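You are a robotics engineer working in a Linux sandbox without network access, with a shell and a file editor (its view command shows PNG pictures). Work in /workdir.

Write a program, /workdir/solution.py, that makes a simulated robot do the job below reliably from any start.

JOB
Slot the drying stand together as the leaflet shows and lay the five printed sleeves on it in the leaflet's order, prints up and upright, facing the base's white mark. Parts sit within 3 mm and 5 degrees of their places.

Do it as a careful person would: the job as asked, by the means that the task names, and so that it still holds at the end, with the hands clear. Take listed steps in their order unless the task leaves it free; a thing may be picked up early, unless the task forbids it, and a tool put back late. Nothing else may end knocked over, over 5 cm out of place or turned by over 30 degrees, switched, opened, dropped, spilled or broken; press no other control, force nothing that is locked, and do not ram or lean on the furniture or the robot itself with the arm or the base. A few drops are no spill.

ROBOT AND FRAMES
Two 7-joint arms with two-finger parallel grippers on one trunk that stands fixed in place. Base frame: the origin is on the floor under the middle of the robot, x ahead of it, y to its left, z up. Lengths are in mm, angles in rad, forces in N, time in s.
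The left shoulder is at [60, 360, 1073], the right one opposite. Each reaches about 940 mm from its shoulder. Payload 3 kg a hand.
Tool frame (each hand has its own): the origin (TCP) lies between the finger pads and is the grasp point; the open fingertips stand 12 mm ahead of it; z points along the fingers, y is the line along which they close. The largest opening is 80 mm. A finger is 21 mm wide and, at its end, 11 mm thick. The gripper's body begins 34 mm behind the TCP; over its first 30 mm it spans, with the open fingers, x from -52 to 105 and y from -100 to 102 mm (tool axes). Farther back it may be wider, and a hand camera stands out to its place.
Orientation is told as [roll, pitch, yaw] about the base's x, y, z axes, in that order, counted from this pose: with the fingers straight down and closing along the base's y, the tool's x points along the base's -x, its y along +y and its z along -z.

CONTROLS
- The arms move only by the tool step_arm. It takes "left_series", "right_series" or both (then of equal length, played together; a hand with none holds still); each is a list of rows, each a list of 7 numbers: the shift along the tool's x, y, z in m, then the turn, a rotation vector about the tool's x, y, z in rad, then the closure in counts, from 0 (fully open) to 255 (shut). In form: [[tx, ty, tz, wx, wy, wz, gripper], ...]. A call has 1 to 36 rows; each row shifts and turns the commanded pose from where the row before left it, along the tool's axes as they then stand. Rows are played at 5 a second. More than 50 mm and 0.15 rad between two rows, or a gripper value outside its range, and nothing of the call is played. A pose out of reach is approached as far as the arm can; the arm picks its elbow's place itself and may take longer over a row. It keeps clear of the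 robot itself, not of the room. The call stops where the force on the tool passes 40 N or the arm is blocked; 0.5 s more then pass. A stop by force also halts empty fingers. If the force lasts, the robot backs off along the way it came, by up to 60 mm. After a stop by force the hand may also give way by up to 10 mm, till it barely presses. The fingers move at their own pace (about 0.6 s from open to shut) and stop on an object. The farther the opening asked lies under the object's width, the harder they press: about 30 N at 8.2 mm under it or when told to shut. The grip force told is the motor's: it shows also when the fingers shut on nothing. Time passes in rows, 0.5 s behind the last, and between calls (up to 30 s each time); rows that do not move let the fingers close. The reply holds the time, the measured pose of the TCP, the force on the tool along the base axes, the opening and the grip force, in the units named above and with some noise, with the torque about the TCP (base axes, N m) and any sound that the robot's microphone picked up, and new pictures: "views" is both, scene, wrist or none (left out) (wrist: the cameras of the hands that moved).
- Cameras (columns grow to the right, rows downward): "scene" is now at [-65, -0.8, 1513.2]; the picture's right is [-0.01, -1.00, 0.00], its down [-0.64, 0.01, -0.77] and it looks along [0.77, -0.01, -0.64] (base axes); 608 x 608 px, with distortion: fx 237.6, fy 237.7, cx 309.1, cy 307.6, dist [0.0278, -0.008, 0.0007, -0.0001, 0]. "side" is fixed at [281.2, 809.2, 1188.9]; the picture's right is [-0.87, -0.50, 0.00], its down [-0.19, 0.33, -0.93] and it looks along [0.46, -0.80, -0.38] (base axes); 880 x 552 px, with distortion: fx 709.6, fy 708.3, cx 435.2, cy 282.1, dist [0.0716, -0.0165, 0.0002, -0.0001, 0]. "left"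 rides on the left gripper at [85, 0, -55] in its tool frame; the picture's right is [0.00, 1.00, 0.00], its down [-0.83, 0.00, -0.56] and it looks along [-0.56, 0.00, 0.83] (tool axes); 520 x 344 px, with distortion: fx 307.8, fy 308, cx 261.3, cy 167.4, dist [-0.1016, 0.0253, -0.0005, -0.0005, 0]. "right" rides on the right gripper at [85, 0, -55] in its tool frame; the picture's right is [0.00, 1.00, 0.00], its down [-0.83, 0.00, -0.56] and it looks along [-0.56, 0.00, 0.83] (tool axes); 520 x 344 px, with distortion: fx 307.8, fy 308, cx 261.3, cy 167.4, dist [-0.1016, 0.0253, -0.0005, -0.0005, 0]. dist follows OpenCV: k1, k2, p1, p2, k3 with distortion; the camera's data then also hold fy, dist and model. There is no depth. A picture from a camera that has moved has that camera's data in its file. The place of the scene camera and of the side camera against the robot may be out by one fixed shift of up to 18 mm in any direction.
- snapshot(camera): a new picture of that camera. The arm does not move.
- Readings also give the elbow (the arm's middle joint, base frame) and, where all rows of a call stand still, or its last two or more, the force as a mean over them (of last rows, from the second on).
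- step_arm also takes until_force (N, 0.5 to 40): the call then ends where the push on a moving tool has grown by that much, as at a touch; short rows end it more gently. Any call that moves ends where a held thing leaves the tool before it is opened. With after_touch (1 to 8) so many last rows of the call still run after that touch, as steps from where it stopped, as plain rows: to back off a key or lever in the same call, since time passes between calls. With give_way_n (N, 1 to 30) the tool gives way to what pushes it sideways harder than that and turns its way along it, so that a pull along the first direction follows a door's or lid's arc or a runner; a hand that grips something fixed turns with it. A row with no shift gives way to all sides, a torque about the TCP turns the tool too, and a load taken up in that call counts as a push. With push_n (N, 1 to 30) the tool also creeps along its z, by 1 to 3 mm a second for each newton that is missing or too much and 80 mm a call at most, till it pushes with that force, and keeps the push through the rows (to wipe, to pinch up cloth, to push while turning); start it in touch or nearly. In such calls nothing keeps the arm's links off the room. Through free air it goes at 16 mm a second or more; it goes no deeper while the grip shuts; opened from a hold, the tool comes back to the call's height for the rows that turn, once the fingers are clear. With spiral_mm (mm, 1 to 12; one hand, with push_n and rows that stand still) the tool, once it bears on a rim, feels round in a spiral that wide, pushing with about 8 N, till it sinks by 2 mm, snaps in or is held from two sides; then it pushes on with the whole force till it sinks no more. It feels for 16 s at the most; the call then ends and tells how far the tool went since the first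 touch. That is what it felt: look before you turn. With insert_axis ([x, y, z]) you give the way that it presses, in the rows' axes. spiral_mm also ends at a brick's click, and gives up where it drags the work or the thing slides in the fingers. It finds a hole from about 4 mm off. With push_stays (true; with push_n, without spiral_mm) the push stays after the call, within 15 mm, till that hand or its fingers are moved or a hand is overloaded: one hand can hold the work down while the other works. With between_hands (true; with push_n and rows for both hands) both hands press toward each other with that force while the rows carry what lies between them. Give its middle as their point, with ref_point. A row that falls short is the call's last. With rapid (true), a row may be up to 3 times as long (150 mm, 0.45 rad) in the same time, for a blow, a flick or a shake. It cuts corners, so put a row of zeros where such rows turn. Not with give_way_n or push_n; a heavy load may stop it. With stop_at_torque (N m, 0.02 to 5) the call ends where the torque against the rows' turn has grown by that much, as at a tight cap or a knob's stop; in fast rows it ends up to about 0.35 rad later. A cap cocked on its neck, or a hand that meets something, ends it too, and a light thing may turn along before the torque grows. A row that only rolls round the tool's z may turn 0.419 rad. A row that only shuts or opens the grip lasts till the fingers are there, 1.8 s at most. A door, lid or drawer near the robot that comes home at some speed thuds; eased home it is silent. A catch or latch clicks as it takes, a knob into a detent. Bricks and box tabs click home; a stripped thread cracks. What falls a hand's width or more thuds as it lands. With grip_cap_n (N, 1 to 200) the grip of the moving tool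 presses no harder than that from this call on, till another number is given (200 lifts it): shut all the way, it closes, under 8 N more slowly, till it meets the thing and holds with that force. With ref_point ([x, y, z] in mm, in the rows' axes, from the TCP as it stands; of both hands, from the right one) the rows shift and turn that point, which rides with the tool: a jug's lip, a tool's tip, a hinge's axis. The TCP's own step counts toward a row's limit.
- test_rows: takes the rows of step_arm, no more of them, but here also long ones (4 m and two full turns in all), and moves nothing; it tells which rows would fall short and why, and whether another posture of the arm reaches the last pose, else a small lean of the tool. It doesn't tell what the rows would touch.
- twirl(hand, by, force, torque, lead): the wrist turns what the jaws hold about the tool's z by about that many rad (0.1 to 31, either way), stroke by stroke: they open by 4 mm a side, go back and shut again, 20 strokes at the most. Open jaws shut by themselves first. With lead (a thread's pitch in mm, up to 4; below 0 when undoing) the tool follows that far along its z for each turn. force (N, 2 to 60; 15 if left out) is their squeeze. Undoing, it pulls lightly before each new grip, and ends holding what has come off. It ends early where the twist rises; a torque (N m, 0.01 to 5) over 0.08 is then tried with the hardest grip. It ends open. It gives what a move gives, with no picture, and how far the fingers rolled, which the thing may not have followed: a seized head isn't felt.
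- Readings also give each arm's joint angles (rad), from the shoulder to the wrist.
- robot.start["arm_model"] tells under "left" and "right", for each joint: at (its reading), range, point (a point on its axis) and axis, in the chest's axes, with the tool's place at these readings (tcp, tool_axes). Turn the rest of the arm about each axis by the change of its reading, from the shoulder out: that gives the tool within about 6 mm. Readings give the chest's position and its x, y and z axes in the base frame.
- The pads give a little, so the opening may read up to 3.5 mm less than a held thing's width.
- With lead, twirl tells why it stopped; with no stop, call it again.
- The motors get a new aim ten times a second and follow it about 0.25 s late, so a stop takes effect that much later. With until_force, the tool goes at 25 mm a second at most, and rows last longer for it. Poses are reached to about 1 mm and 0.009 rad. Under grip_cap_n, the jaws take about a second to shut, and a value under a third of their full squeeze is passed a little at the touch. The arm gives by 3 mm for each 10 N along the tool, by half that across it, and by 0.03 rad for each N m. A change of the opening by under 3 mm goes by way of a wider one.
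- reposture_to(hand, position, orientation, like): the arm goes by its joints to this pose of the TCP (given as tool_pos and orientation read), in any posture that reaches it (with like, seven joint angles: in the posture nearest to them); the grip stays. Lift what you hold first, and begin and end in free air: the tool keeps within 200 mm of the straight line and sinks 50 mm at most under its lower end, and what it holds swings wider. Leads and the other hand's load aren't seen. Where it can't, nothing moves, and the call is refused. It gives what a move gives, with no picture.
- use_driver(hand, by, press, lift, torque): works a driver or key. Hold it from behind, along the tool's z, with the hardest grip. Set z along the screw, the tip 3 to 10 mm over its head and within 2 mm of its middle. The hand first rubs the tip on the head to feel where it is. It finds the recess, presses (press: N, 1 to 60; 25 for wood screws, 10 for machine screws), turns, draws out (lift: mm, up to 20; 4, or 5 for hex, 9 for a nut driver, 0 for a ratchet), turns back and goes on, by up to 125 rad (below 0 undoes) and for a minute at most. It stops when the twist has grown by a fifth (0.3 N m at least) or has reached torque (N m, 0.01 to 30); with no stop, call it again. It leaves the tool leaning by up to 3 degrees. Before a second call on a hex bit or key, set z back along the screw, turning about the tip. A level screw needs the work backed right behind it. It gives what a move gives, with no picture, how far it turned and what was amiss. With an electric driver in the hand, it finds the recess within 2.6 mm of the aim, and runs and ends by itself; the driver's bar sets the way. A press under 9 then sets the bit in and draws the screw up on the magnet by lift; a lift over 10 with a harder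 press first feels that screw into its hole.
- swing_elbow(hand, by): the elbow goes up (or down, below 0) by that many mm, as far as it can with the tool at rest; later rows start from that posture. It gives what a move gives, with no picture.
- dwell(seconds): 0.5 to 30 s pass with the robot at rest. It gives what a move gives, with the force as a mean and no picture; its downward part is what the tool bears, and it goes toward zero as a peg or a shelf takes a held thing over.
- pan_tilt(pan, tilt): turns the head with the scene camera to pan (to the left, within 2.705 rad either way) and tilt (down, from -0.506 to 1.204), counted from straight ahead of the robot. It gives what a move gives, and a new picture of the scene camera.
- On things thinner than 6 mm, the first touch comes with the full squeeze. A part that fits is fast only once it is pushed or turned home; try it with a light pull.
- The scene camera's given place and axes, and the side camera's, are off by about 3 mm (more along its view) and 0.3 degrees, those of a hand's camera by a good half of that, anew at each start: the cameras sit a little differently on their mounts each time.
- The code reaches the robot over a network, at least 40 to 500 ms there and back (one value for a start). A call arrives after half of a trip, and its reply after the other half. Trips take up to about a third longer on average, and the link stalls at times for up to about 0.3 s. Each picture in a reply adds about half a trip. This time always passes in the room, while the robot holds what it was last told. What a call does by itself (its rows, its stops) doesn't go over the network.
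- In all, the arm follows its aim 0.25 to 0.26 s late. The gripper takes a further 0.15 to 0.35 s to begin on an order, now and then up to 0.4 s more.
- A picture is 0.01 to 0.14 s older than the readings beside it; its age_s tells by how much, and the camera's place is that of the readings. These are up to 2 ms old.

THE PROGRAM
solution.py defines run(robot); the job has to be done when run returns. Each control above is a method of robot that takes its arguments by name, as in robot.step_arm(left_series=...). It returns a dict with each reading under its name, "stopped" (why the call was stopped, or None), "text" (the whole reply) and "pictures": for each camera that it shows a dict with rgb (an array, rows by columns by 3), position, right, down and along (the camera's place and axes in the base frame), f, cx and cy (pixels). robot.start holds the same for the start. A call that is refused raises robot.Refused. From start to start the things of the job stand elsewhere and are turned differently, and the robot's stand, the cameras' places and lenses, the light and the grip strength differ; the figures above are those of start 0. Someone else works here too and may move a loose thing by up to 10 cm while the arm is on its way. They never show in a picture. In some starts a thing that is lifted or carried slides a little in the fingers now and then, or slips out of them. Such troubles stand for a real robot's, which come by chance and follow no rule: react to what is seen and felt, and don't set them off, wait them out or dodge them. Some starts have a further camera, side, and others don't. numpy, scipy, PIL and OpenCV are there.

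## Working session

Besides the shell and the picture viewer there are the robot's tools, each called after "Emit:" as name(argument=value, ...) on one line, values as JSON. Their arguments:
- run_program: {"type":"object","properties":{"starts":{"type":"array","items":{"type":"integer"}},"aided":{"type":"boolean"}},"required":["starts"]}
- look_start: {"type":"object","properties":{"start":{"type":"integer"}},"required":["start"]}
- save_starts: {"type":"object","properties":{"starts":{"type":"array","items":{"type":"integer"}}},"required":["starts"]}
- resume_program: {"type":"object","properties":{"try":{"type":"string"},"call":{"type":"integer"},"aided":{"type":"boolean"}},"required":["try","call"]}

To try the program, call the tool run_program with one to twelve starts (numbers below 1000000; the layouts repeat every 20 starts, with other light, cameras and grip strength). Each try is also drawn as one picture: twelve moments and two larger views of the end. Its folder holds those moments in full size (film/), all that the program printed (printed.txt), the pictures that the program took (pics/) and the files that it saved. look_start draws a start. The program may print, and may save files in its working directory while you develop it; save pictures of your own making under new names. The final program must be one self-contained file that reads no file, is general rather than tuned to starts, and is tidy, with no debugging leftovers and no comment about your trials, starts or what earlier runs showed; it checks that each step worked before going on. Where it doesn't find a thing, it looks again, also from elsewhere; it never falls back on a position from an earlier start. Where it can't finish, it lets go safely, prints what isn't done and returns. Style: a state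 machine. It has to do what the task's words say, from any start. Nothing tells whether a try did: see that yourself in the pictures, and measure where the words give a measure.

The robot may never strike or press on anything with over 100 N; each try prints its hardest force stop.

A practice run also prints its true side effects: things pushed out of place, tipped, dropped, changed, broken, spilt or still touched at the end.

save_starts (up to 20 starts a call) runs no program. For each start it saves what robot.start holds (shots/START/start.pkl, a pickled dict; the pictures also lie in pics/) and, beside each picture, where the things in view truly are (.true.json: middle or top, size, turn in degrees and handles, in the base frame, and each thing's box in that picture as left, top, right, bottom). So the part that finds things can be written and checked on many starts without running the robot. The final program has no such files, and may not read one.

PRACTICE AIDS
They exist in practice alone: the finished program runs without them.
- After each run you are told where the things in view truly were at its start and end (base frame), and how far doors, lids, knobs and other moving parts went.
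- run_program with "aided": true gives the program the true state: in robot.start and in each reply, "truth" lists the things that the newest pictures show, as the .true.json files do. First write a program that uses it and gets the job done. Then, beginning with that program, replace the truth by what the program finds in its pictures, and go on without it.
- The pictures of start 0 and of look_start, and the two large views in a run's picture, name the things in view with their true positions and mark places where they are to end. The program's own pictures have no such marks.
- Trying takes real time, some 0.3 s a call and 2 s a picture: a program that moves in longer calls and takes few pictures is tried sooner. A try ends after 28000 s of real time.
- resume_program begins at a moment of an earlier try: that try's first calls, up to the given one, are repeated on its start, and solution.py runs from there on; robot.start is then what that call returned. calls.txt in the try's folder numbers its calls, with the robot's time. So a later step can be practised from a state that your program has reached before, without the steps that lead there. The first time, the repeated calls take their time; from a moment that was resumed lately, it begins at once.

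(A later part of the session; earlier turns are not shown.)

```bash
cd /workdir && cat src/a_head.py src/b_geometry.py src/c_shapes.py src/d_vision.py
```

```text
"""Builds the drying stand and lays the printed sleeves on it.

Every part has a small solid model.  Its pose comes from fitting the model's edges to the
pictures of the two hand cameras, which are first calibrated on the stand's base.  A state
machine picks, carries, seats and checks one part after the other, in the leaflet's order.
Lengths are in mm, angles in rad, poses are 4 x 4 matrices in the robot's base frame.
"""
import functools
import itertools
from collections import namedtuple
from enum import Enum

import cv2
import numpy as np
from scipy.fft import fft2, ifft2
from scipy.spatial.transform import Rotation

# ---------------------------------------------------------------------------- poses

UP = np.array([0.0, 0.0, 1.0])


def pose(rotation=np.eye(3), position=(0, 0, 0)):
    matrix = np.eye(4)
    matrix[:3, :3] = rotation
    matrix[:3, 3] = position
    return matrix


def shift(x=0.0, y=0.0, z=0.0):
    return pose(position=(x, y, z))


def turn(axis, angle):
    return pose(Rotation.from_euler(axis, angle).as_matrix())


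def inverse(matrix):
    return pose(matrix[:3, :3].T, -matrix[:3, :3].T @ matrix[:3, 3])


def apply(matrix, points):
    return np.asarray(points, float) @ matrix[:3, :3].T + matrix[:3, 3]


def from_twist(twist):
    return pose(Rotation.from_rotvec(twist[3:]).as_matrix(), twist[:3])


def to_twist(matrix):
    return np.r_[matrix[:3, 3], Rotation.from_matrix(matrix[:3, :3]).as_rotvec()]


def apart(first, second):
    """Distance and angle between two poses."""
    twist = to_twist(inverse(first) @ second)
    return np.linalg.norm(twist[:3]), np.linalg.norm(twist[3:])


def heading(matrix):
    return np.arctan2(matrix[1, 0], matrix[0, 0])


def unit(vectors):
    return vectors / np.maximum(np.linalg.norm(vectors, axis=-1, keepdims=True), 1e-9)


def wrap(angle):
    return (angle + np.pi) % (2 * np.pi) - np.pi


# ---------------------------------------------------------------------------- solid models

class Shape:
    """A counter-clockwise outline in the x-z plane, drawn out along y, with lines printed on top."""

    CELL, BORDER = 0.5, 40.0

    def __init__(self, outline, width, prints=(), spacing=3.0):
        outline = np.array(outline, float)
        self.low = np.array([outline[:, 0].min(), -width / 2, outline[:, 1].min()])
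        self.high = np.array([outline[:, 0].max(), width / 2, outline[:, 1].max()])
        self.middle, self.radius = (self.low + self.high) / 2, np.linalg.norm(self.high - self.low) / 2
        self._sample_edges(outline, width, prints, spacing)
        self._map_distances(outline)

    def _sample_edges(self, outline, width, prints, spacing):
        """Points on all edges, each with its two faces' normals and the spans of those faces."""
        corners = np.insert(outline, 1, 0.0, axis=1)
        runs = np.roll(corners, -1, axis=0) - corners
        normals = unit(np.cross(runs, [0.0, 1.0, 0.0])) * -1
        across = np.array([0.0, 1.0, 0.0])
        depth = min(20.0, self.high[2] - self.low[2])
        edges = []
        for i, (corner, run, normal) in enumerate(zip(corners, runs, normals)):
            for side in (-across, across):
                edges.append((corner + side * width / 2, run, normal, side, -side * width, -normal * depth))
            edges.append((corner - across * width / 2, across * width, normal, normals[i - 1], run, -runs[i - 1]))
        for line in prints:
            line = np.insert(np.array(line, float), 2, self.high[2], axis=1)
            for start, run in zip(line[:-1], np.diff(line, axis=0)):
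                span = 20 * unit(np.cross(run, UP))
                edges.append((start, run, UP, UP, span, -span))
        rows = []
        for index, (start, run, *faces) in enumerate(edges):
            count = int(np.linalg.norm(run) / spacing + 0.3)
            rows += [np.r_[index, start + run * (k + 0.5) / count, unit(run), np.ravel(faces)] for k in range(count)]
        rows = np.array(rows)
        self.edge = rows[:, 0].astype(int)
        self.points, self.tangents = rows[:, 1:4], rows[:, 4:7]
        self.normals, self.spans = rows[:, 7:13].reshape(-1, 2, 3), rows[:, 13:19].reshape(-1, 2, 3)

    def section(self, x, breadth):
        """The bottom and the top of the outline over a stretch along it."""
        first, last = np.round((x + np.array([-breadth, breadth]) / 2 - self.origin[0]) / self.CELL).astype(int)
        return self.origin[1] + self.CELL * np.flatnonzero(self.distances[:, first:last].min(axis=1) <= 0)[[0, -1]]

    def _map_distances(self, outline):
        self.origin = self.low[::2] - self.BORDER
        size = ((self.high[::2] + self.BORDER - self.origin) / self.CELL).astype(int) + 1
        inside = np.zeros(size[::-1], np.uint8)
        cv2.fillPoly(inside, [np.round((outline - self.origin) / self.CELL).astype(np.int32)], 1)
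        outer, inner = (cv2.distanceTransform(mask, cv2.DIST_L2, 5) for mask in (1 - inside, inside))
        self.distances = (outer - np.maximum(inner - 1, 0)) * self.CELL

    def distance(self, points):
        """Signed distance of points in the shape's frame from its surface."""
        cell = np.round((points[..., ::2] - self.origin) / self.CELL).astype(int)
        rows, columns = self.distances.shape
        mapped = np.clip(cell, 0, (columns - 1, rows - 1))
        flat = self.distances[mapped[..., 1], mapped[..., 0]] + self.CELL * np.abs(cell - mapped).max(axis=-1)
        side = np.abs(points[..., 1]) - self.high[1]
        return np.where((flat > 0) & (side > 0), np.hypot(flat, side), np.maximum(flat, side))

    def hides(self, eye, points, margin):
        """Which lines of sight from the eye to the points pass the shape nearer than the margin."""
        runs = eye - points
        runs = np.where(np.abs(runs) < 1e-6, 1e-6, runs)
        first, second = (self.low - margin - points) / runs, (self.high + margin - points) / runs
        enter = np.maximum(np.minimum(first, second).max(axis=1), 0.0)
        leave = np.minimum(np.maximum(first, second).min(axis=1), 1.0)
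        hidden = enter < leave
        if hidden.any():
            along = enter[hidden, None] + (leave - enter)[hidden, None] * np.linspace(0.02, 0.98, 20)
            probes = points[hidden, None] + along[..., None] * runs[hidden, None]
            hidden[hidden] = self.distance(probes).min(axis=1) < margin
        return hidden


def box(length, width, bottom, top, **options):
    half = length / 2
    return Shape([(-half, bottom), (half, bottom), (half, top), (-half, top)], width, **options)


def rectangle(x, y, length, width):
    corners = ((-1, -1), (1, -1), (1, 1), (-1, 1), (-1, -1))
    return [(x + i * length / 2, y + j * width / 2) for i, j in corners]


def circle(x, y, radius):
    return [(x + radius * np.cos(a), y + radius * np.sin(a)) for a in np.linspace(0, 2 * np.pi, 25)]


def notches(places, level, depth):
    """Outline points of chamfered notches, cut upward (depth > 0) or downward from an edge."""
    way = np.sign(depth)
    profile = ((-7.1, 0), (-5.1, 2 * way), (-5.1, depth), (5.1, depth), (5.1, 2 * way), (7.1, 0))
    return [(x + way * along, level + up) for x in places for along, up in profile]


SLAT_THICKNESS = 9.0
SLOTS = (100.0, 0.0, -100.0)
TAB_DEPTH = 11.5
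VALLEYS = 84.7 - 50.0 * np.arange(5)
VALLEY_HEIGHT = 33.5
SLOPE = np.radians(30)
BASE_HEIGHT = 27.0
MARK = (0.0, -125.0, 90.0, 14.0)

BASE = box(296, 270, -BASE_HEIGHT, 0, prints=[rectangle(0, y, 121.0, 10.0) for y in SLOTS] + [rectangle(*MARK)])
BEARER = Shape([(-148, TAB_DEPTH), (-60, TAB_DEPTH), (-60, 1.5), (-58.5, 0), (58.5, 0), (60, 1.5), (60, TAB_DEPTH),
                (148, TAB_DEPTH), (148, 47.5), *notches((133, 70, -70, -133), 47.5, -16), (-148, 47.5)], SLAT_THICKNESS)
RAIL = Shape([(-135, 0), *notches(SLOTS[::-1], 0, 12), (135, 0), (135, 55.5), (122.8, 55.5),
              *[point for x in VALLEYS[:-1] for point in ((x, VALLEY_HEIGHT), (x - 12.5, VALLEY_HEIGHT + 21.65))],
              (VALLEYS[-1], VALLEY_HEIGHT), (-121.8, 44.7), (-135, 44.7)], SLAT_THICKNESS)
GUARD = Shape([(-135, 0), *notches(SLOTS[::-1], 0, 12), (135, 0), (135, 48), (127, 56), (-127, 56), (-135, 48)],
              SLAT_THICKNESS)
SLEEVE = box(250, 44, 0, 3, prints=[[(-84, y), (100, y)] for y in (-17.8, 17.8)]
             + [[(x, -9), (x, 9)] for x in (-92.2, 108.0)] + [circle(x, 0, 14) for x in (-71, 87)])
PANEL = (125.0, -101.0, 78.0, 68.0)
LEAFLET = box(420, 297, -3, 0, prints=[rectangle(*PANEL)], spacing=8)
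LEAFLET_LEAN = np.radians(62)


class Body:
    """A shape at a pose."""

    def __init__(self, name, shape, place):
        self.name, self.shape, self.pose = name, shape, place

    @property
    def middle(self):
        return apply(self.pose, self.shape.middle)

    @property
    def points(self):
        return apply(self.pose, self.shape.points)

    def at(self, place):
        return Body(self.name, self.shape, place)

    def distance(self, points):
        return self.shape.distance(apply(inverse(self.pose), points))

    def hides(self, eye, points, margin):
        back = inverse(self.pose)
        return self.shape.hides(apply(back, eye), apply(back, points), margin)


class Cluster:
    """The shape of bodies that move as one, in the frame of the first."""

    def __init__(self, bodies):
        self.members = [body.at(inverse(bodies[0].pose) @ body.pose) for body in bodies]
        self.points = np.vstack([member.points for member in self.members])
        self.tangents, self.normals, self.spans = (
            np.concatenate([getattr(member.shape, name) @ member.pose[:3, :3].T for member in self.members])
            for name in ("tangents", "normals", "spans"))

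    def hides(self, eye, points, margin):
        return np.any([member.hides(eye, points, margin) for member in self.members], axis=0)


FINGER = Shape([(0, 12), (0, -36), (32, -36), (32, -32), (11, 12)], 21)
PALM = Shape([(-24, -34), (-32, -64), (-32, -104), (32, -104), (32, -64), (24, -34)], 204, spacing=8)
WRIST = box(100, 100, -290, -104, spacing=8)
HAND_BOX = box(26, 30, -80, -34, spacing=8)
HAND_CAMERA = box(36, 30, -84, -46, spacing=8)


def gripper(tool, opening):
    """The solids of a hand at a tool pose; the hand's own camera comes last."""
    fingers = [Body("finger", FINGER, tool @ turn("z", side * np.pi / 2) @ shift(opening / 2)) for side in (-1, 1)]
    return fingers + [Body("palm", PALM, tool), Body("wrist", WRIST, tool), Body("box", HAND_BOX, tool @ shift(-40)),
                      Body("camera", HAND_CAMERA, tool @ shift(88))]


def gap(bodies, others):
    """The least distance between two groups of bodies."""
    pairs = [(a, b) for a in bodies for b in others
             if a.distance(b.middle) < b.shape.radius + 30 and b.distance(a.middle) < a.shape.radius + 30]
    return min([30.0] + [min(a.distance(b.points).min(), b.distance(a.points).min()) for a, b in pairs])


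# ---------------------------------------------------------------------------- pictures and model fitting

def sample(image, pixels):
    flat = pixels.reshape(-1, 2).astype(np.float32)
    padded = np.vstack([flat, np.zeros((-len(flat) % 1024, 2), np.float32)]).reshape(-1, 1024, 2)
    values = cv2.remap(image, padded, None, cv2.INTER_LINEAR, borderMode=cv2.BORDER_REPLICATE)
    return values.reshape(padded.shape[0] * 1024, -1)[:len(flat)].reshape(*pixels.shape[:-1], -1)


class Mount:
    """A camera's two fixed errors: a bias of its told place in the base frame, and its seat on the mount."""

    PLAY = np.array([3.0, 3.0, 3.0, 0.006, 0.006, 0.006])

    def __init__(self):
        self.bias, self.seat = np.eye(4), np.eye(4)

    def place(self, told):
        return pose(self.bias[:3, :3].T @ told[:3, :3], told[:3, 3] - self.bias[:3, 3]) @ self.seat


class View:
    """A picture with its lens, its place and the robot's solids that stand in the way."""

    def __init__(self, picture, mount, blockers=(), shrink=1):
        self.picture, self.mount, self.blockers = picture, mount, list(blockers)
        axes = np.column_stack([picture["right"], picture["down"], picture["along"]])
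        self.told = pose(Rotation.from_matrix(axes).as_matrix(), picture["position"])
        self.focal = np.array([picture["f"], picture.get("fy", picture["f"])]) / shrink
        self.centre = (np.array([picture["cx"], picture["cy"]]) + 0.5) / shrink - 0.5
        self.lens = np.array(picture.get("dist", np.zeros(5)), float)
        self.rgb = cv2.resize(np.float32(picture["rgb"]), None, fx=1 / shrink, fy=1 / shrink, interpolation=cv2.INTER_AREA)
        self.size = np.array(self.rgb.shape[1::-1])
        self.blurred = functools.lru_cache(4)(functools.partial(cv2.GaussianBlur, self.rgb, (0, 0)))
        self.slopes = [cv2.Sobel(self.blurred(0.6), cv2.CV_32F, 1 - k, k, scale=1 / 8) for k in (0, 1)]
        self.faint = 0.8 + 2.0 * np.percentile(np.linalg.norm(self.slopes[0], axis=2), 30)

    @property
    def pose(self):
        return self.mount.place(self.told)

    def close_up(self):
        """The view with coarser pixels, which suit a thing right under the camera."""
        return View(self.picture, self.mount, self.blockers, shrink=3)

    def pixels(self, seen):
        """Pixels of points given in the camera's frame."""
        depth = np.maximum(seen[..., 2], 1.0)
        x, y = np.clip(seen[..., 0] / depth, -1.8, 1.8), np.clip(seen[..., 1] / depth, -1.8, 1.8)
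        k1, k2, p1, p2, k3 = self.lens
        r2 = x * x + y * y
        radial = 1 + r2 * (k1 + r2 * (k2 + r2 * k3))
        bent = [x * radial + 2 * p1 * x * y + p2 * (r2 + 2 * x * x), y * radial + p1 * (r2 + 2 * y * y) + 2 * p2 * x * y]
        return np.stack(bent, axis=-1) * self.focal + self.centre

    def project(self, points):
        return self.pixels(apply(inverse(self.pose), points))

    def shows(self, pixels, border=4):
        return np.all((pixels > border) & (pixels < self.size - 1 - border), axis=-1)

    def rays(self, pixels):
        matrix = np.array([[self.focal[0], 0, self.centre[0]], [0, self.focal[1], self.centre[1]], [0, 0, 1]])
        flat = cv2.undistortPoints(np.reshape(pixels, (-1, 1, 2)).astype(float), matrix, self.lens).reshape(-1, 2)
        return unit(np.c_[flat, np.ones(len(flat))] @ self.pose[:3, :3].T)

    def on_level(self, pixels, height):
        rays, eye = self.rays(pixels), self.pose[:3, 3]
        return eye + rays * ((height - eye[2]) / np.minimum(rays[:, 2], -1e-3))[:, None]

    def clear(self, points, others=()):
        """Which points lie in the picture with nothing known in front of them."""
        free = self.shows(self.project(points))
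        for bodies, margin in ((others, 1.2), (self.blockers, 4.0)):
            for body in bodies:
                free[free] = ~body.hides(self.pose[:3, 3], points[free], margin)
        return free

    def contrast(self, pixels, normals):
        """Strength of the picture's edges that run square to the normals."""
        along_x, along_y = (sample(slope, pixels) for slope in self.slopes)
        square = along_x * normals[..., :1] + along_y * normals[..., 1:]
        slanted = along_y * normals[..., :1] - along_x * normals[..., 1:]
        return np.maximum(np.linalg.norm(square, axis=-1) - 0.5 * np.linalg.norm(slanted, axis=-1), 0)


def visible_edges(view, body, others):
    """The indices of the body's edge points that the view shows, and how far to trust each."""
    shape = body.shape
    eye = apply(inverse(body.pose), view.pose[:3, 3])
    facing = np.einsum("nkj,nj->nk", shape.normals, eye - shape.points) > 0
    index = np.flatnonzero(facing.any(axis=1))
    index = index[view.clear(apply(body.pose, shape.points[index]), [b for b in others if b is not body])]
    index = index[~shape.hides(eye, shape.points[index] + 0.6 * shape.normals[index].sum(axis=1), 0.0)]
    pixels, normals = edge_pixels(view, body, index)
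    far_sides = view.project(apply(body.pose, shape.points[index, None] + shape.spans[index]))
    breadth = np.abs(np.einsum("nkj,nj->nk", far_sides - pixels[:, None], normals))
    breadth = np.where(facing[index], breadth, 99.0).min(axis=1)
    return index, np.clip((breadth - 1.5) / 3.0, 0.15, 1.0)


def edge_pixels(view, body, index):
    points = body.shape.points[index]
    pixels = view.project(apply(body.pose, points))
    along = unit(view.project(apply(body.pose, points + 0.2 * body.shape.tangents[index])) - pixels)
    return pixels, np.stack([-along[:, 1], along[:, 0]], axis=1)


def nearest_edges(view, pixels, normals, reach):
    """For each pixel: how far along its normal the best edge of the picture lies, and its strength."""
    steps = np.arange(-reach - 0.5, reach + 0.51, 0.5)
    line = pixels[:, None] + steps[:, None] * normals[:, None]
    along = np.stack([-normals[:, 1], normals[:, 0]], axis=1)[:, None]
    strength = np.mean([view.contrast(line + k * along, normals[:, None]) for k in (-1, 0, 1)], axis=0)
    before, here, after = strength[:, :-2], strength[:, 1:-1], strength[:, 2:]
    merit = np.sqrt(here) * ((here >= before) & (here > after)) * np.exp(-(steps[1:-1] / reach) ** 2)
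    best = np.arange(len(pixels)), merit.argmax(axis=1)
    bend = np.minimum(before[best] - 2 * here[best] + after[best], -1e-6)
    offset = steps[1:-1][best[1]] + np.clip(0.25 * (before[best] - after[best]) / bend, -0.5, 0.5)
    return offset, np.where(merit[best] > 0, here[best], 0.0)


def fit(views, freedoms, others=(), mounts=(), reaches=(4, 3, 2, 2)):
    """Moves bodies, and the seats of the given mounts, till the models' edges meet the pictures'.

    freedoms gives, for each body, how far it may be off along and about its own axes.
    """
    bodies = list(freedoms)
    scene = bodies + [body for body in others if body not in bodies]
    anchors = [body.pose.copy() for body in bodies] + [np.eye(4)] * len(mounts)
    spread = np.concatenate([*freedoms.values(), *[Mount.PLAY] * len(mounts)])
    stiffness = 1 / np.maximum(spread, 1e-5) ** 2
    for reach in reaches:
        matches = []
        for view, (slot, body) in itertools.product(views, enumerate(bodies)):
            index, trust = visible_edges(view, body, scene)
            if len(index):
                pixels, normals = edge_pixels(view, body, index)
                offset, strength = nearest_edges(view, pixels, normals, reach)
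                trust = trust * np.clip((strength - view.faint) / (3 * view.faint), 0, 1)
                matches.append((view, slot, body.shape.points[index], pixels + offset[:, None] * normals, normals, trust))
        for _ in range(3):
            places = [body.pose for body in bodies] + [mount.seat for mount in mounts]
            drift = np.concatenate([to_twist(inverse(a) @ b) for a, b in zip(anchors, places)])
            matrix, pull = np.diag(stiffness), -stiffness * drift
            for view, slot, points, found, normals, trust in matches:
                relative = inverse(view.pose) @ bodies[slot].pose
                seen = apply(relative, points)
                pixels = view.pixels(seen)
                miss = np.sum((found - pixels) * normals, axis=1)
                rate = np.stack([np.sum((view.pixels(seen + 0.01 * axis) - pixels) * normals, axis=1) / 0.01
                                 for axis in np.eye(3)], axis=1)
                local = rate @ relative[:3, :3]
                rows = np.zeros((len(points), len(spread)))
                rows[:, 6 * slot:6 * slot + 6] = np.c_[local, np.cross(points, local)]
                if view.mount in mounts:
                    column = 6 * (len(bodies) + mounts.index(view.mount))
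                    rows[:, column:column + 6] = -np.c_[rate, np.cross(seen, rate)]
                weight = trust / (1 + (miss / (0.25 * reach)) ** 2) ** 2
                matrix += rows.T @ (rows * weight[:, None])
                pull += rows.T @ (weight * miss)
            steps = np.linalg.solve(matrix, pull).reshape(-1, 6)
            for body, step in zip(bodies, steps):
                body.pose = body.pose @ from_twist(step)
            for mount, step in zip(mounts, steps[len(bodies):]):
                mount.seat = mount.seat @ from_twist(step)


def agreement(views, body, others=()):
    """The share of the body's visible edges that the pictures bear out, and how many points that rests on.

    The few edges across a part count as much as the many along it, for they alone fix its place lengthwise.
    """
    met, total = np.zeros(2), np.zeros(2)
    for view in views:
        index, trust = visible_edges(view, body, others)
        if len(index):
            offset, strength = nearest_edges(view, *edge_pixels(view, body, index), 2)
            across = (np.abs(body.shape.tangents[index, 0]) < 0.7).astype(int)
            met += np.bincount(across, trust * (np.abs(offset) < 0.9) * (strength > view.faint), 2)
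            total += np.bincount(across, trust, 2)
    return np.mean((met + 6 * met.sum() / max(total.sum(), 1.0)) / (total + 6)), total.sum()


def direction_field(view, frame, grid, level, cell):
    """The picture's edges as they would lie on a level of the frame: doubled angles of up to unit length."""
    points = apply(frame, np.dstack([grid, np.full(grid.shape[:2], level)]))
    pixels = view.project(points)
    middle = len(grid) // 2
    stride = np.linalg.norm(pixels[middle, middle] - pixels[middle - 1, middle - 1]) / np.sqrt(2)
    flat = sample(view.blurred(round(float(np.clip(0.5 * stride, 0.4, 4.0)), 1)), pixels)
    slope = cv2.Sobel(flat, cv2.CV_32F, 1, 0, scale=1 / 8) + 1j * cv2.Sobel(flat, cv2.CV_32F, 0, 1, scale=1 / 8)
    field = np.sum(slope * slope, axis=2)
    return field / (np.abs(field) + (2 * view.faint + 4) ** 2) * view.shows(pixels, 2)


def search(views, body, frame, reach, angles, cell, count=8):
    """The likeliest poses of a body that may have slid in the frame's x-y plane and turned about its z."""
    shape, rest = body.shape, inverse(frame) @ body.pose
    eyes = [apply(inverse(body.pose), view.pose[:3, 3]) for view in views]
    facing = np.mean([np.einsum("nkj,nj->nk", shape.normals, eye - shape.points) > 0 for eye in eyes], axis=0) > 0.4
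    outward = (shape.normals @ rest[2, :3]) * np.sign(apply(inverse(frame), views[0].pose[:3, 3])[2]) > 0.3
    tangents = shape.tangents @ rest[:3, :3].T
    used = (facing & outward).any(axis=1) & (np.abs(tangents[:, 2]) < 0.6)
    if not used.any():
        return []
    points, tangents = apply(rest, shape.points[used]), tangents[used]
    places, directions = points[:, 0] + 1j * points[:, 1], unit(tangents[:, :2]) @ [1j, -1]
    crossing = np.abs(shape.tangents[used, 0]) < 0.5
    weights = np.where(crossing, np.sqrt(np.clip(np.sum(~crossing) / max(np.sum(crossing), 1), 1, 9)), 1.0)
    levels = np.round(points[:, 2] / (3 * cell)).astype(int)

    size = cv2.getOptimalDFTSize(int(2 * (reach + np.abs(places).max()) / cell) + 2)
    steps = (np.arange(size) - size // 2) * cell
    grid = np.dstack(np.meshgrid(steps, steps))
    spectra = {level: fft2(sum(direction_field(view, frame, grid, points[levels == level, 2].mean(), cell)
                               for view in views).astype(np.complex64)) for level in set(levels)}
    best, best_angle = np.full((size, size), -np.inf, np.float32), np.zeros((size, size))
    for angle in angles:
        turned, total = places * np.exp(1j * angle) / cell, 0
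        rows, columns = np.round(turned.imag).astype(int), np.round(turned.real).astype(int)
        marks = weights * (directions * np.exp(1j * angle)) ** 2
        for level, spectrum in spectra.items():
            kernel, here = np.zeros((size, size), np.complex64), levels == level
            np.add.at(kernel, (rows[here], columns[here]), marks[here])
            total = total + spectrum * np.conj(fft2(kernel))
        score = ifft2(total).real
        best_angle[score > best] = angle
        best = np.maximum(best, score)
    best[np.linalg.norm(grid, axis=2) > reach] = -np.inf
    peaks = np.flatnonzero((best == cv2.dilate(best, np.ones((5, 5)))) & (best > 0))
    peaks = peaks[np.argsort(-best.flat[peaks])[:count]]
    return [(best.flat[i] / weights.sum() / len(views),
             frame @ shift(*grid.reshape(-1, 2)[i]) @ turn("z", best_angle.flat[i]) @ rest) for i in peaks]
```

```bash
cd /workdir && cat src/e_hand.py
```

```text
# ---------------------------------------------------------------------------- arms

FINGERS_DOWN = turn("y", np.pi)
CAMERA = shift(85, 0, -55) @ turn("y", -0.598) @ turn("z", np.pi / 2)
UPPER_ARM, FOREARM, WRIST_OFFSET, HAND_LENGTH = 326.6, 392.7, 88.0, 207.0
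STRETCH = 708.0
HAND_BALLS = np.array([(0, -32, -12, 28), (0, 32, -12, 28), (0, -68, -69, 48), (0, 0, -69, 48), (0, 68, -69, 48),
                       (88, 0, -65, 32), (60, 0, -100, 32), (-40, 0, -57, 28),
                       (0, 0, -135, 55), (0, 0, -200, 58), (0, 0, -265, 55)], float)


class Setback(Exception):
    """A step has not worked."""


def raised(place, by):
    return shift(z=by) @ place


def vantage(target, azimuth, elevation, distance):
    """The tool pose whose camera looks at a point from that way and that far."""
    camera = shift(*target) @ turn("z", azimuth) @ turn("y", np.pi / 2 + elevation) @ turn("z", np.pi / 2)
    return camera @ shift(z=-distance) @ inverse(CAMERA)


def ball_gap(first, second):
    spans = np.linalg.norm(first[:, None, :3] - second[None, :, :3], axis=2)
    return (spans - first[:, None, 3] - second[None, :, 3]).min()


class Hand:
    """One arm with its gripper and camera.  Both hands share one dict of the newest readings."""

    def __init__(self, robot, name, readings):
        self.robot, self.name, self.readings = robot, name, readings
        self.side = 1 if name == "left" else -1
        self.shoulder = np.array(readings["chest position"]) + [60, 360 * self.side, 0]
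        self.mount, self.aim, self.width = Mount(), self.tool, self.opening
        self.home = shift(320, 380 * self.side, 1080) @ FINGERS_DOWN
        self.load = self.hold = None
        self.span = 0.0

    @property
    def tool(self):
        lean = Rotation.from_euler("xyz", self.readings[self.name + "_orientation"]).as_matrix()
        return pose(lean, self.readings[self.name + "_tool_pos"]) @ FINGERS_DOWN

    @property
    def opening(self):
        return self.readings[self.name + "_opening"]

    @property
    def force(self):
        return np.array(self.readings[self.name + "_force"])

    @property
    def holding(self):
        return self.load is not None and self.width + 2.5 < self.opening < self.span + 3.5

    def bearing(self, point):
        return np.arctan2(point[1] - self.shoulder[1], point[0] - self.shoulder[0])

    def wrist(self, tool):
        flange = apply(tool, [0, 0, -HAND_LENGTH])
        back = self.shoulder - flange
        return flange + WRIST_OFFSET * unit(back - (back @ tool[:3, 2]) * tool[:3, 2])

    def attitude(self, tool):
        """The tool's heading, counted the way that the last joint can turn, and its lean."""
        rotation = Rotation.from_matrix((tool @ FINGERS_DOWN)[:3, :3])
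        spin = 2 * np.arctan2(*rotation.as_quat()[2:])
        middle = self.bearing(self.wrist(tool)) - self.side * np.pi / 4
        return middle + wrap(spin - middle), (Rotation.from_euler("z", -spin) * rotation).as_rotvec()

    def slack(self, tool):
        """How far within its reach the arm is at a pose, in mm."""
        wrist = self.wrist(tool)
        span = np.linalg.norm(wrist - self.shoulder)
        spin = self.attitude(tool)[0] - self.bearing(wrist) + self.side * np.pi / 4
        return min(STRETCH - span, span - 240, wrist[0] - 150, 200 * (2.7 - abs(spin)))

    def balls(self, tool):
        """Balls that wrap the hand and the forearm at a pose."""
        wrist = self.wrist(tool)
        span = min(np.linalg.norm(wrist - self.shoulder), UPPER_ARM + FOREARM - 1)
        way = unit(wrist - self.shoulder)
        along = (span ** 2 + UPPER_ARM ** 2 - FOREARM ** 2) / (2 * span)
        elbow = self.shoulder + along * way + np.sqrt(max(UPPER_ARM ** 2 - along ** 2, 0)) * unit(UP - way[2] * way)
        forearm = [np.r_[wrist + share * (elbow - wrist), 72] for share in (0, 0.25, 0.5, 0.75)]
        return np.vstack([np.c_[apply(tool, HAND_BALLS[:, :3]), HAND_BALLS[:, 3]], forearm])

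    def path(self, stations, stride=40.0, swing=0.12):
        """Poses that lead from the last order through the stations."""
        poses = [self.aim]
        for goal in stations:
            start = poses[-1]
            first, last = (np.r_[tool[:3, 3], np.hstack(self.attitude(tool))] for tool in (start, goal))
            change = last - first
            count = max(np.linalg.norm(change[:3]) / stride, (abs(change[3]) + np.linalg.norm(change[4:])) / swing, 1)
            for point in np.linspace(first, last, int(np.ceil(count)) + 1)[1:]:
                poses.append(shift(*point[:3]) @ turn("z", point[3]) @ from_twist(np.r_[0, 0, 0, point[4:]])
                             @ FINGERS_DOWN)
        return poses

    def rows(self, poses):
        closure = int(np.clip(round((80 - self.width) * 255 / 80), 0, 255))
        steps = [to_twist(inverse(a) @ b) / [1000, 1000, 1000, 1, 1, 1] for a, b in zip(poses, poses[1:])]
        return [[*map(float, step), closure] for step in steps]

    def can_follow(self, stations):
        rows = self.rows(self.path(stations, 300.0, 0.8))
        return "every row is in reach" in self.robot.test_rows(**{self.name + "_series": rows[:36]})["text"]

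    def play(self, poses, views="none", **options):
        """Runs through the poses and tells why the arm stopped short, if it did."""
        rows = self.rows(poses)
        for first in range(0, len(rows), 36):
            reply = self.robot.step_arm(**{self.name + "_series": rows[first:first + 36]}, views=views, **options)
            self.readings.update(reply)
            if reply["stopped"]:
                break
        debug.played(self, poses, options, reply)  # dbg
        # The arm's own idea of its aim drifts over long moves; after short ones the readings count for less.
        trust = 1.0 if reply["stopped"] or "push_n" in options else min(apart(poses[0], poses[-1])[0] / 60, 1.0)
        self.aim = poses[-1]
        self.trust_readings(trust)
        if self.load is not None:
            self.load.pose = self.tool @ self.hold
        return reply["stopped"]

    def trust_readings(self, share):
        self.aim = self.aim @ from_twist(share * to_twist(inverse(self.aim) @ self.tool))

    def move(self, *stations, stride=40.0):
        stopped = self.play(self.path(stations, stride))
        if self.load is not None and not self.holding:
            raise Setback(f"the {self.load.name} has left the fingers")
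        if stopped or apart(self.tool, stations[-1])[0] > 12:
            raise Setback(f"the {self.name} arm has not arrived: {stopped}")

    def settle(self, goal, within):
        """Goes to a pose and corrects what the readings show to be left over."""
        for _ in range(5):
            self.move(goal, stride=15)
            distance, angle = apart(self.tool, goal)
            if distance < within and angle < within / 130:
                break
            self.trust_readings(0.6)

    def feel(self, goal, force, stride=3.0):
        """Creeps toward a pose till it is there or meets something; tells whether it met something."""
        return bool(self.play(self.path([goal], stride, 0.03), until_force=force))

    def jaws(self, width):
        self.width = width
        self.play([self.aim] * 4)

    def grasp(self, body, grip):
        """Shuts the fingers on a body, which centres it between them."""
        self.jaws(max(grip.span - (5.0 if body.shape is SLEEVE else 9.0), 0))
        x, _, z = apply(inverse(self.tool) @ body.pose, grip.held[:3, 3])
        self.load, self.hold, self.span = body, shift(x, 0, z) @ inverse(grip.held), grip.span
        body.pose = self.tool @ self.hold

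    def release(self, width):
        self.load = None
        self.jaws(width)

    def look(self, other):
        self.play([self.aim] * 2, views="wrist")
        blockers = gripper(self.tool, self.opening)[:2] + gripper(other.tool, other.opening)
        return View(self.readings["pictures"][self.name], self.mount, blockers)
```

```bash
cd /workdir && cat src/f_bench.py
```

```text
# ---------------------------------------------------------------------------- finding things

SLATS = {"bearer": BEARER, "rail": RAIL, "guard": GUARD}
HUES = {"red": 357, "orange": 28, "green": 128, "blue": 215, "purple": 282}
BENCH_MIDDLE = shift(600, 0, 767)
RACK_LEVEL, BOARD_LEVEL, TRAVEL_LEVEL = -19.2, -9.0, 160.0
ALL_ROUND = np.radians(np.arange(-180, 180, 1.5))

# How far a body may be off along and about its own axes when it is fitted.
SLIDING = np.array([10, 10, 0.3, 0, 0, 0.1])
RESTING = np.array([5, 5, 2, 0.05, 0.02, 0.05])
FALLEN = np.array([8, 8, 8, 0.3, 0.08, 0.08])

# Ways to look at a point: azimuth from the arm's own bearing, elevation in degrees, distance.
CALIBRATION_LOOKS = ((0.55, 73, 330), (0.55, 42, 260), (-0.25, 56, 210), (-1.0, 78, 300), (-1.0, 45, 280), (1.25, 70, 230))
SEARCH_LOOKS = ((0.0, 62, 330), (-0.9, 62, 340), (0.9, 62, 340), (0.0, 80, 380), (0.0, 45, 330), (-0.5, 45, 360),
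                (0.5, 45, 360), (-1.4, 75, 330), (1.4, 75, 330))


def ink_names(colours):
    """For colours relative to white: the number of the nearest ink in HUES, and how strong the colour is."""
    hue, saturation, _ = np.moveaxis(cv2.cvtColor(colours.reshape(-1, 1, 3).astype(np.float32), cv2.COLOR_RGB2HSV), 2, 0)
    miss = np.abs(wrap(np.radians(hue - list(HUES.values()))))
    return miss.argmin(axis=1).reshape(colours.shape[:-1]), saturation.reshape(colours.shape[:-1])


def colours_on(views, body, points, others=()):
    points = apply(body.pose, points)
    seen = [sample(view.rgb, view.project(points))[view.clear(points, others)] for view in views]
    return np.vstack(seen) + 1


def ink_of(views, body, others=()):
    """The colour of a sleeve's print, or None if there is none to be seen."""
    rim = colours_on(views, body, [(x, y, 3) for x in (-116, -105, -98, 114, 119) for y in (-14, 0, 14)], others)
    field = colours_on(views, body, [(x, y, 3) for x in range(-85, 101, 5) for y in (-15, 15)], others)
    if len(rim) < 3 or len(field) < 10:
        return None
    inks, strength = ink_names(field / np.median(rim, axis=0))
    votes = np.bincount(inks[strength > 0.25], minlength=len(HUES))
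    return list(HUES)[votes.argmax()] if votes.max() > 0.5 * len(field) else None


def order_on(view, leaflet):
    """The sleeves from back to front as the leaflet's view from above shows them, or None."""
    across, down = np.meshgrid(np.arange(-75, 76), np.arange(70, -56, -1))
    page = sample(view.rgb, view.project(apply(leaflet.pose, np.dstack([across + PANEL[0], down + PANEL[1], 0 * down]))))
    inks, strength = ink_names((page + 1) / np.percentile(page + 1, 85, axis=(0, 1)))
    bars = np.array([cv2.blur(np.float32((inks == k) & (strength > 0.3) & (page.max(axis=2) > 0.3 * page.max())), (45, 5))
                     for k in range(len(HUES))])
    stack = np.array([bars[:, 13 * row:len(page) - 13 * (4 - row)] for row in range(5)])
    weakest = stack.max(axis=1).min(axis=0)
    row, column = np.unravel_index(weakest.argmax(), weakest.shape)
    order = [list(HUES)[k] for k in stack[:, :, row, column].argmax(axis=1)]
    debug.page(page, weakest.max(), order)  # dbg
    return order if weakest.max() > 0.35 and len(set(order)) == len(HUES) else None


def best_fit(views, body, starts, play, others=(), reaches=(4, 3, 2, 2)):
    """The body as fitted from the best of these poses, and how well the pictures bear it out."""
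    finds, shares = [body.at(start) for start in starts], []
    for find in finds:
        fit(views, {find: play}, others, reaches=reaches)
        share, points = agreement(views, find, others)
        shares.append(share * points / (points + 10))
    debug.say("  best_fit", body.name, len(finds), [(debug.ps(finds[i].pose), round(shares[i], 2)) for i in np.argsort(shares)[::-1][:3]])  # dbg
    return (finds[np.argmax(shares)], max(shares)) if finds else (body, 0.0)


def locate(views, body, frame, reach, angles, cell, play, others=(), count=4):
    return best_fit(views, body, [place for _, place in search(views, body, frame, reach, angles, cell, count)], play, others)


def gone(views, body, others):
    """Whether the views would show a body and don't."""
    share, points = agreement(views, body, others)
    return points > 60 and share < 0.5


class Bench:
    """The two hands and what is known about the things in front of them."""

    def __init__(self, robot):
        self.robot, readings = robot, dict(robot.start)
        self.hands = [Hand(robot, name, readings) for name in ("left", "right")]
        self.base, self.leaflet = Body("base", BASE, BENCH_MIDDLE), None
        self.loose, self.fixed = [], []
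        self.head = Mount()

    @property
    def things(self):
        return [self.base] + self.fixed + self.loose + [self.leaflet] * (self.leaflet is not None)

    @property
    def table(self):
        return self.base.pose[2, 3] - BASE_HEIGHT

    def besides(self, body):
        return [thing for thing in self.things if thing is not body]

    def other(self, hand):
        return self.hands[1 - self.hands.index(hand)]

    def nearest_first(self, point):
        return sorted(self.hands, key=lambda hand: np.linalg.norm(hand.shoulder - point))

    def level(self, point, above_base):
        return shift(point[0], point[1], self.base.pose[2, 3] + above_base)

    def move_stand(self, place):
        change = place @ np.linalg.inv(self.base.pose)
        for body in [self.base] + self.fixed:
            body.pose = change @ body.pose

    # Getting about.

    def route(self, hand, goal):
        """Stations that lead over everything; a part is carried no higher than it has to be."""
        floor = self.base.pose[2, 3] + TRAVEL_LEVEL
        if hand.load is not None:
            tops = [thing.points[:, 2].max() for thing in self.besides(hand.load) if thing is not self.leaflet]
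            hangs = [tool[2, 3] - body.points[:, 2].min() for tool in (hand.aim, goal)
                     for body in gripper(tool, hand.opening) + [hand.load.at(tool @ hand.hold)]]
            floor = max(tops + [self.table + 64]) + max(hangs) + 28
        return [raised(tool, floor - tool[2, 3]) for tool in (hand.aim, goal) if tool[2, 3] < floor - 1] + [goal]

    def crowded(self, hand, stations):
        """Whether the other arm stands in the way."""
        other = self.other(hand)
        balls = other.balls(other.tool)
        return min(ball_gap(hand.balls(tool), balls) for tool in hand.path(stations, 40.0, 0.25)) < 20

    def roomy(self, hand, tool, subject):
        """Whether a pose is in reach and clear of the leaflet and the parked arm.

        The room beside the bench is unknown, so the hand also stays within the robot's width or near its subject.
        """
        balls, other = hand.balls(tool), self.other(hand)
        return (hand.slack(tool) > 0 and ball_gap(balls, other.balls(other.home)) > 10
                and np.max(hand.side * balls[:, 1] + balls[:, 3]) < max(500, hand.side * subject[1] + 260)
                and (self.leaflet is None or np.all(self.leaflet.distance(balls[:, :3]) > balls[:, 3] + 30)))

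    def park(self, hand):
        if hand.load is None and apart(hand.tool, hand.home)[0] > 20:
            hand.move(*self.route(hand, hand.home))

    def travel(self, hand, goal):
        """Goes to a pose with the other arm out of the way."""
        self.park(self.other(hand))
        hand.move(*self.route(hand, goal))

    # Looking.

    def look(self, hand):
        return hand.look(self.other(hand))

    def tour(self, hand, target, looks):
        """Yields a view of a point from each of these ways that the hand can take up."""
        hand.width = 80
        for azimuth, elevation, distance in looks:
            tool = vantage(target, hand.bearing(target) + hand.side * azimuth, np.radians(elevation), distance)
            if self.roomy(hand, tool, target):
                self.travel(hand, tool)
                yield self.look(hand)

    def views_of(self, spot, count):
        tours = (self.tour(hand, spot, SEARCH_LOOKS) for hand in self.nearest_first(spot))
        views = list(itertools.islice(itertools.chain.from_iterable(tours), count))
        if len(views) < 2:
            raise Setback("the hands cannot get a view of the place")
        return views

    def overview(self, pan, tilt):
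        for hand in self.hands:
            self.park(hand)
        return View(self.robot.pan_tilt(pan=pan, tilt=tilt)["pictures"]["scene"], self.head)

    def spot_base(self, view):
        base, share = locate([view], self.base.at(BENCH_MIDDLE), BENCH_MIDDLE, 500, ALL_ROUND, 4, SLIDING, count=2)
        if share > 0.6:
            self.move_stand(base.pose)
        return share > 0.6

    def spot_leaflet(self, view):
        frame = self.level(self.base.pose[:3, 3] + [300, 0, 0], -BASE_HEIGHT)
        start = frame @ turn("z", -np.pi / 2) @ turn("x", LEAFLET_LEAN) @ shift(y=LEAFLET.high[1])
        leaflet, share = locate([view], Body("leaflet", LEAFLET, start), frame, 300, np.radians(np.arange(-40, 41, 2)),
                                4, [20, 2, 20, 0.005, 0.05, 0.03], count=10)
        if share > 0.6:
            self.leaflet = leaflet
        debug.show("survey", [view], [self.base, leaflet])  # dbg
        return share > 0.6

    def calibrate(self):
        """Finds the errors of the hands' cameras, and with them the base's exact pose, from views of the base."""
        views = []
        for hand in self.hands:
            offsets = []
            for view in self.tour(hand, self.base.pose[:3, 3], CALIBRATION_LOOKS):
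                nominal = hand.tool @ CAMERA
                twist = Rotation.from_matrix(view.told[:3, :3] @ nominal[:3, :3].T).as_rotvec()
                offsets.append(np.r_[view.told[:3, 3] - nominal[:3, 3], twist])
                views.append(view)
            if len(offsets) < 3:
                return False
            hand.mount.bias = from_twist(np.mean(offsets, axis=0))
        self.base.pose = search(views, self.base, self.base.pose, 130, ALL_ROUND, 3, 1)[0][1]
        fit(views, {self.base: [10, 10, 10, 0, 0, 0.1]}, mounts=[hand.mount for hand in self.hands],
            reaches=(10, 8, 6, 4, 3, 2, 2, 2))
        debug.say("calibrated", len(views), debug.ps(self.base.pose), [to_twist(h.mount.seat) for h in self.hands], [round(agreement([view], self.base)[0], 2) for view in views])  # dbg
        debug.dump("calibrate", views)  # dbg
        return min(agreement([view], self.base)[0] for view in views) > 0.6

    def read_leaflet(self):
        panel = apply(self.leaflet.pose, [*PANEL[:2], 0])
        for hand in self.nearest_first(panel):
            facing = hand.side * wrap(heading(self.leaflet.pose) + np.pi / 2 - hand.bearing(panel))
            for view in self.tour(hand, panel, [(facing, 35, 270), (facing, 30, 350), (0, 40, 300), (0, 30, 430)]):
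                order = order_on(view, self.leaflet)
                if order:
                    return order
        return None

    def follow_stand(self, views):
        """Brings the poses of the base and the parts on it up to date; tells whether the views show them."""
        frame = [self.base] + [part for part in self.fixed if part.name in SLATS]
        others = [thing for thing in self.things if thing not in frame]
        known = Body("stand", Cluster(frame), self.base.pose)
        stand, share = best_fit(views, known, [known.pose], [1, 1, 0, 0, 0, 0.008], others, reaches=(3, 2, 2))
        if share < 0.55:
            stand, share = locate(views, known, known.pose, 130, np.radians(np.arange(-45, 45, 1.0)), 2, SLIDING, others, 2)
        debug.say("stand", debug.ps(stand.pose), round(share, 2))  # dbg
        if share > 0.5:
            self.move_stand(stand.pose)
        return share > 0.5

    def measure_hold(self, hand, views):
        """Finds how a part really sits in the fingers, from the other hand's view and the hand's own."""
        part, tool, others = hand.load, hand.tool, self.besides(hand.load)
        views, axes = [views[0], views[1].close_up()], np.abs(hand.hold[:3, :3]).T
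        play = np.r_[axes @ [3, 0.3, 3], axes @ [0.01 if hand.span == SLAT_THICKNESS else 0.08, 0.05, 0.003]]
        starts = [tool @ shift(z=slide) @ turn("y", pitch) @ hand.hold for slide in (0, 4, 8) for pitch in (0, -0.07, 0.07)]
        pads = tool @ turn("x", np.pi / 2)
        starts += [place for _, place in search(views[:1], part, pads, 30, np.radians(np.arange(-30, 30.1, 0.5)), 1, 2)]
        found, share = best_fit(views, part, starts, play, others)
        found, share = best_fit(views, part, [found.pose @ shift(x) for x in (0, -4, 4, -9, 9)], play, others)
        debug.say("held", part.name, "moved", debug.tw(inverse(part.pose) @ found.pose), round(share, 2), [np.round(agreement([v], found, others), 2).tolist() for v in views])  # dbg
        debug.truth("held", found)  # dbg
        if share > 0.5:
            part.pose, hand.hold = found.pose, inverse(tool) @ found.pose
        return share > 0.5

    # Parts that wait in their rack or on their board.

    def resting(self, name, point):
        if name in SLATS:
            return Body(name, SLATS[name], self.level(point, RACK_LEVEL))
        return Body(name, SLEEVE, self.level(point, BOARD_LEVEL))

    def hints(self, name, view):
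        """Places where the head's picture shows something like that part, the likeliest first."""
        part = self.resting("guard" if name in SLATS else name, self.base.pose[:3, 3])
        finds = [part.at(place) for _, place in search([view], part, part.pose, 620, ALL_ROUND, 3, 24)]
        middles = [find.middle for find in finds if self.base.distance(find.middle - [0, 0, 40]) > 5
                   and (name in SLATS or ink_of([view], find) == name)]
        spots = []
        for middle in middles:
            if all(np.linalg.norm(middle - spot) > 150 for spot in spots):
                spots.append(middle)
        debug.say("hints", name, np.round(spots).tolist())  # dbg
        return spots[:3]

    def inspect(self, name, spot):
        """Looks at a place from three sides, notes the parts of that family which wait there and returns them."""
        views, finds = self.views_of(spot, 3), []
        for kind in SLATS if name in SLATS else [name]:
            part = self.resting(kind, spot)
            angles = np.radians(np.arange(0, 180 if kind in ("bearer", "guard") else 360, 1.0))
            finds += [(score, part.at(place)) for score, place in search(views, part, part.pose, 240, angles, 2, 14)]
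        taken = []
        for score, find in sorted(finds, key=lambda entry: -entry[0]):
            if score > 0.25 and gap([find], taken + self.fixed + [self.base]) > 3:
                taken.append(find)
        for find in taken:
            fit(views, {find: RESTING}, taken + self.fixed)
            find.name = ink_of(views, find) if name in HUES else find.name
        debug.say("inspect", [(f.name, debug.ps(f.pose), round(agreement(views, f, taken + self.fixed)[0], 2)) for f in taken])  # dbg
        debug.show("inspect", views, taken)  # dbg
        taken = [find for find in taken if find.name and agreement(views, find, taken + self.fixed)[0] > 0.6]
        self.loose = taken + [part for part in self.loose if gap([part], taken) > 1 and not gone(views, part, self.things)
                              and part.name not in [find.name for find in taken if find.name in HUES]]
        return taken

    # Parts that have fallen or been pushed, and may lie any way up.

    def fallen_poses(self, views, part, spot, bearing, pitch):
        """Scored poses of a part near a spot that points about that way and is pitched by that much."""
        rolls = (0, -30, 30) if part.shape is SLEEVE else (0, -25, 25, -48, 48, -70, 70, -90, 90)
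        ways = (0, 180) if part.shape in (RAIL, SLEEVE) else (0,)
        angles = np.radians([way + swing for way in ways for swing in range(-24, 25, 2)])
        finds = []
        for level, roll in itertools.product(range(-24 - 2 * abs(pitch), 80 + 2 * abs(pitch), 10), rolls):
            frame = self.level(spot, level) @ turn("z", bearing) @ turn("y", np.radians(pitch))
            start = part.at(frame @ turn("x", np.radians(roll)) @ shift(*-part.shape.middle))
            finds += search(views, start, frame, 160, angles, 4, 4)
        return sorted(finds, key=lambda find: -find[0])

    def seek(self, part, spot):
        """Looks for a part near a spot; notes it and returns it if it is there."""
        views = self.views_of(self.level(spot, 10)[:3, 3], 4)
        self.follow_stand(views)
        debug.dump("seek", views, part=part, spot=spot)  # dbg
        return self.pick_out(views, part, spot)

    def pick_out(self, views, part, spot):
        def possible(body):
            return (body.points[:, 2].min() > self.table - 8 and gap([body], self.things) > -4
                    and all(np.linalg.norm(body.middle - thing.middle) > 12 for thing in self.things if thing.shape is body.shape)
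                    and (part.name in SLATS or ink_of(views, body, self.things) == part.name))

        best, best_share = None, 0.6
        for swing, pitch in itertools.product((0, 1, -1, 2), (0, -6, 6, -12, 12, -18, 18, -24, 24)):
            finds = self.fallen_poses(views, part, spot, heading(part.pose) + swing * np.pi / 4, pitch)
            starts = itertools.islice((place for _, place in finds[:150] if possible(part.at(place))), 8)
            found, share = best_fit(views, part, starts, FALLEN, self.things, reaches=(6, 5, 4, 3, 3, 2, 2))
            if share > best_share and possible(found):
                best, best_share = found, share
            if best_share > 0.75:
                break
        if best is not None:
            debug.say("sought", best.name, debug.ps(best.pose), round(best_share, 2))  # dbg
            debug.truth("sought", best)  # dbg
            debug.show("seek", views, [best], self.things)  # dbg
            self.loose.append(best)
        return best
```

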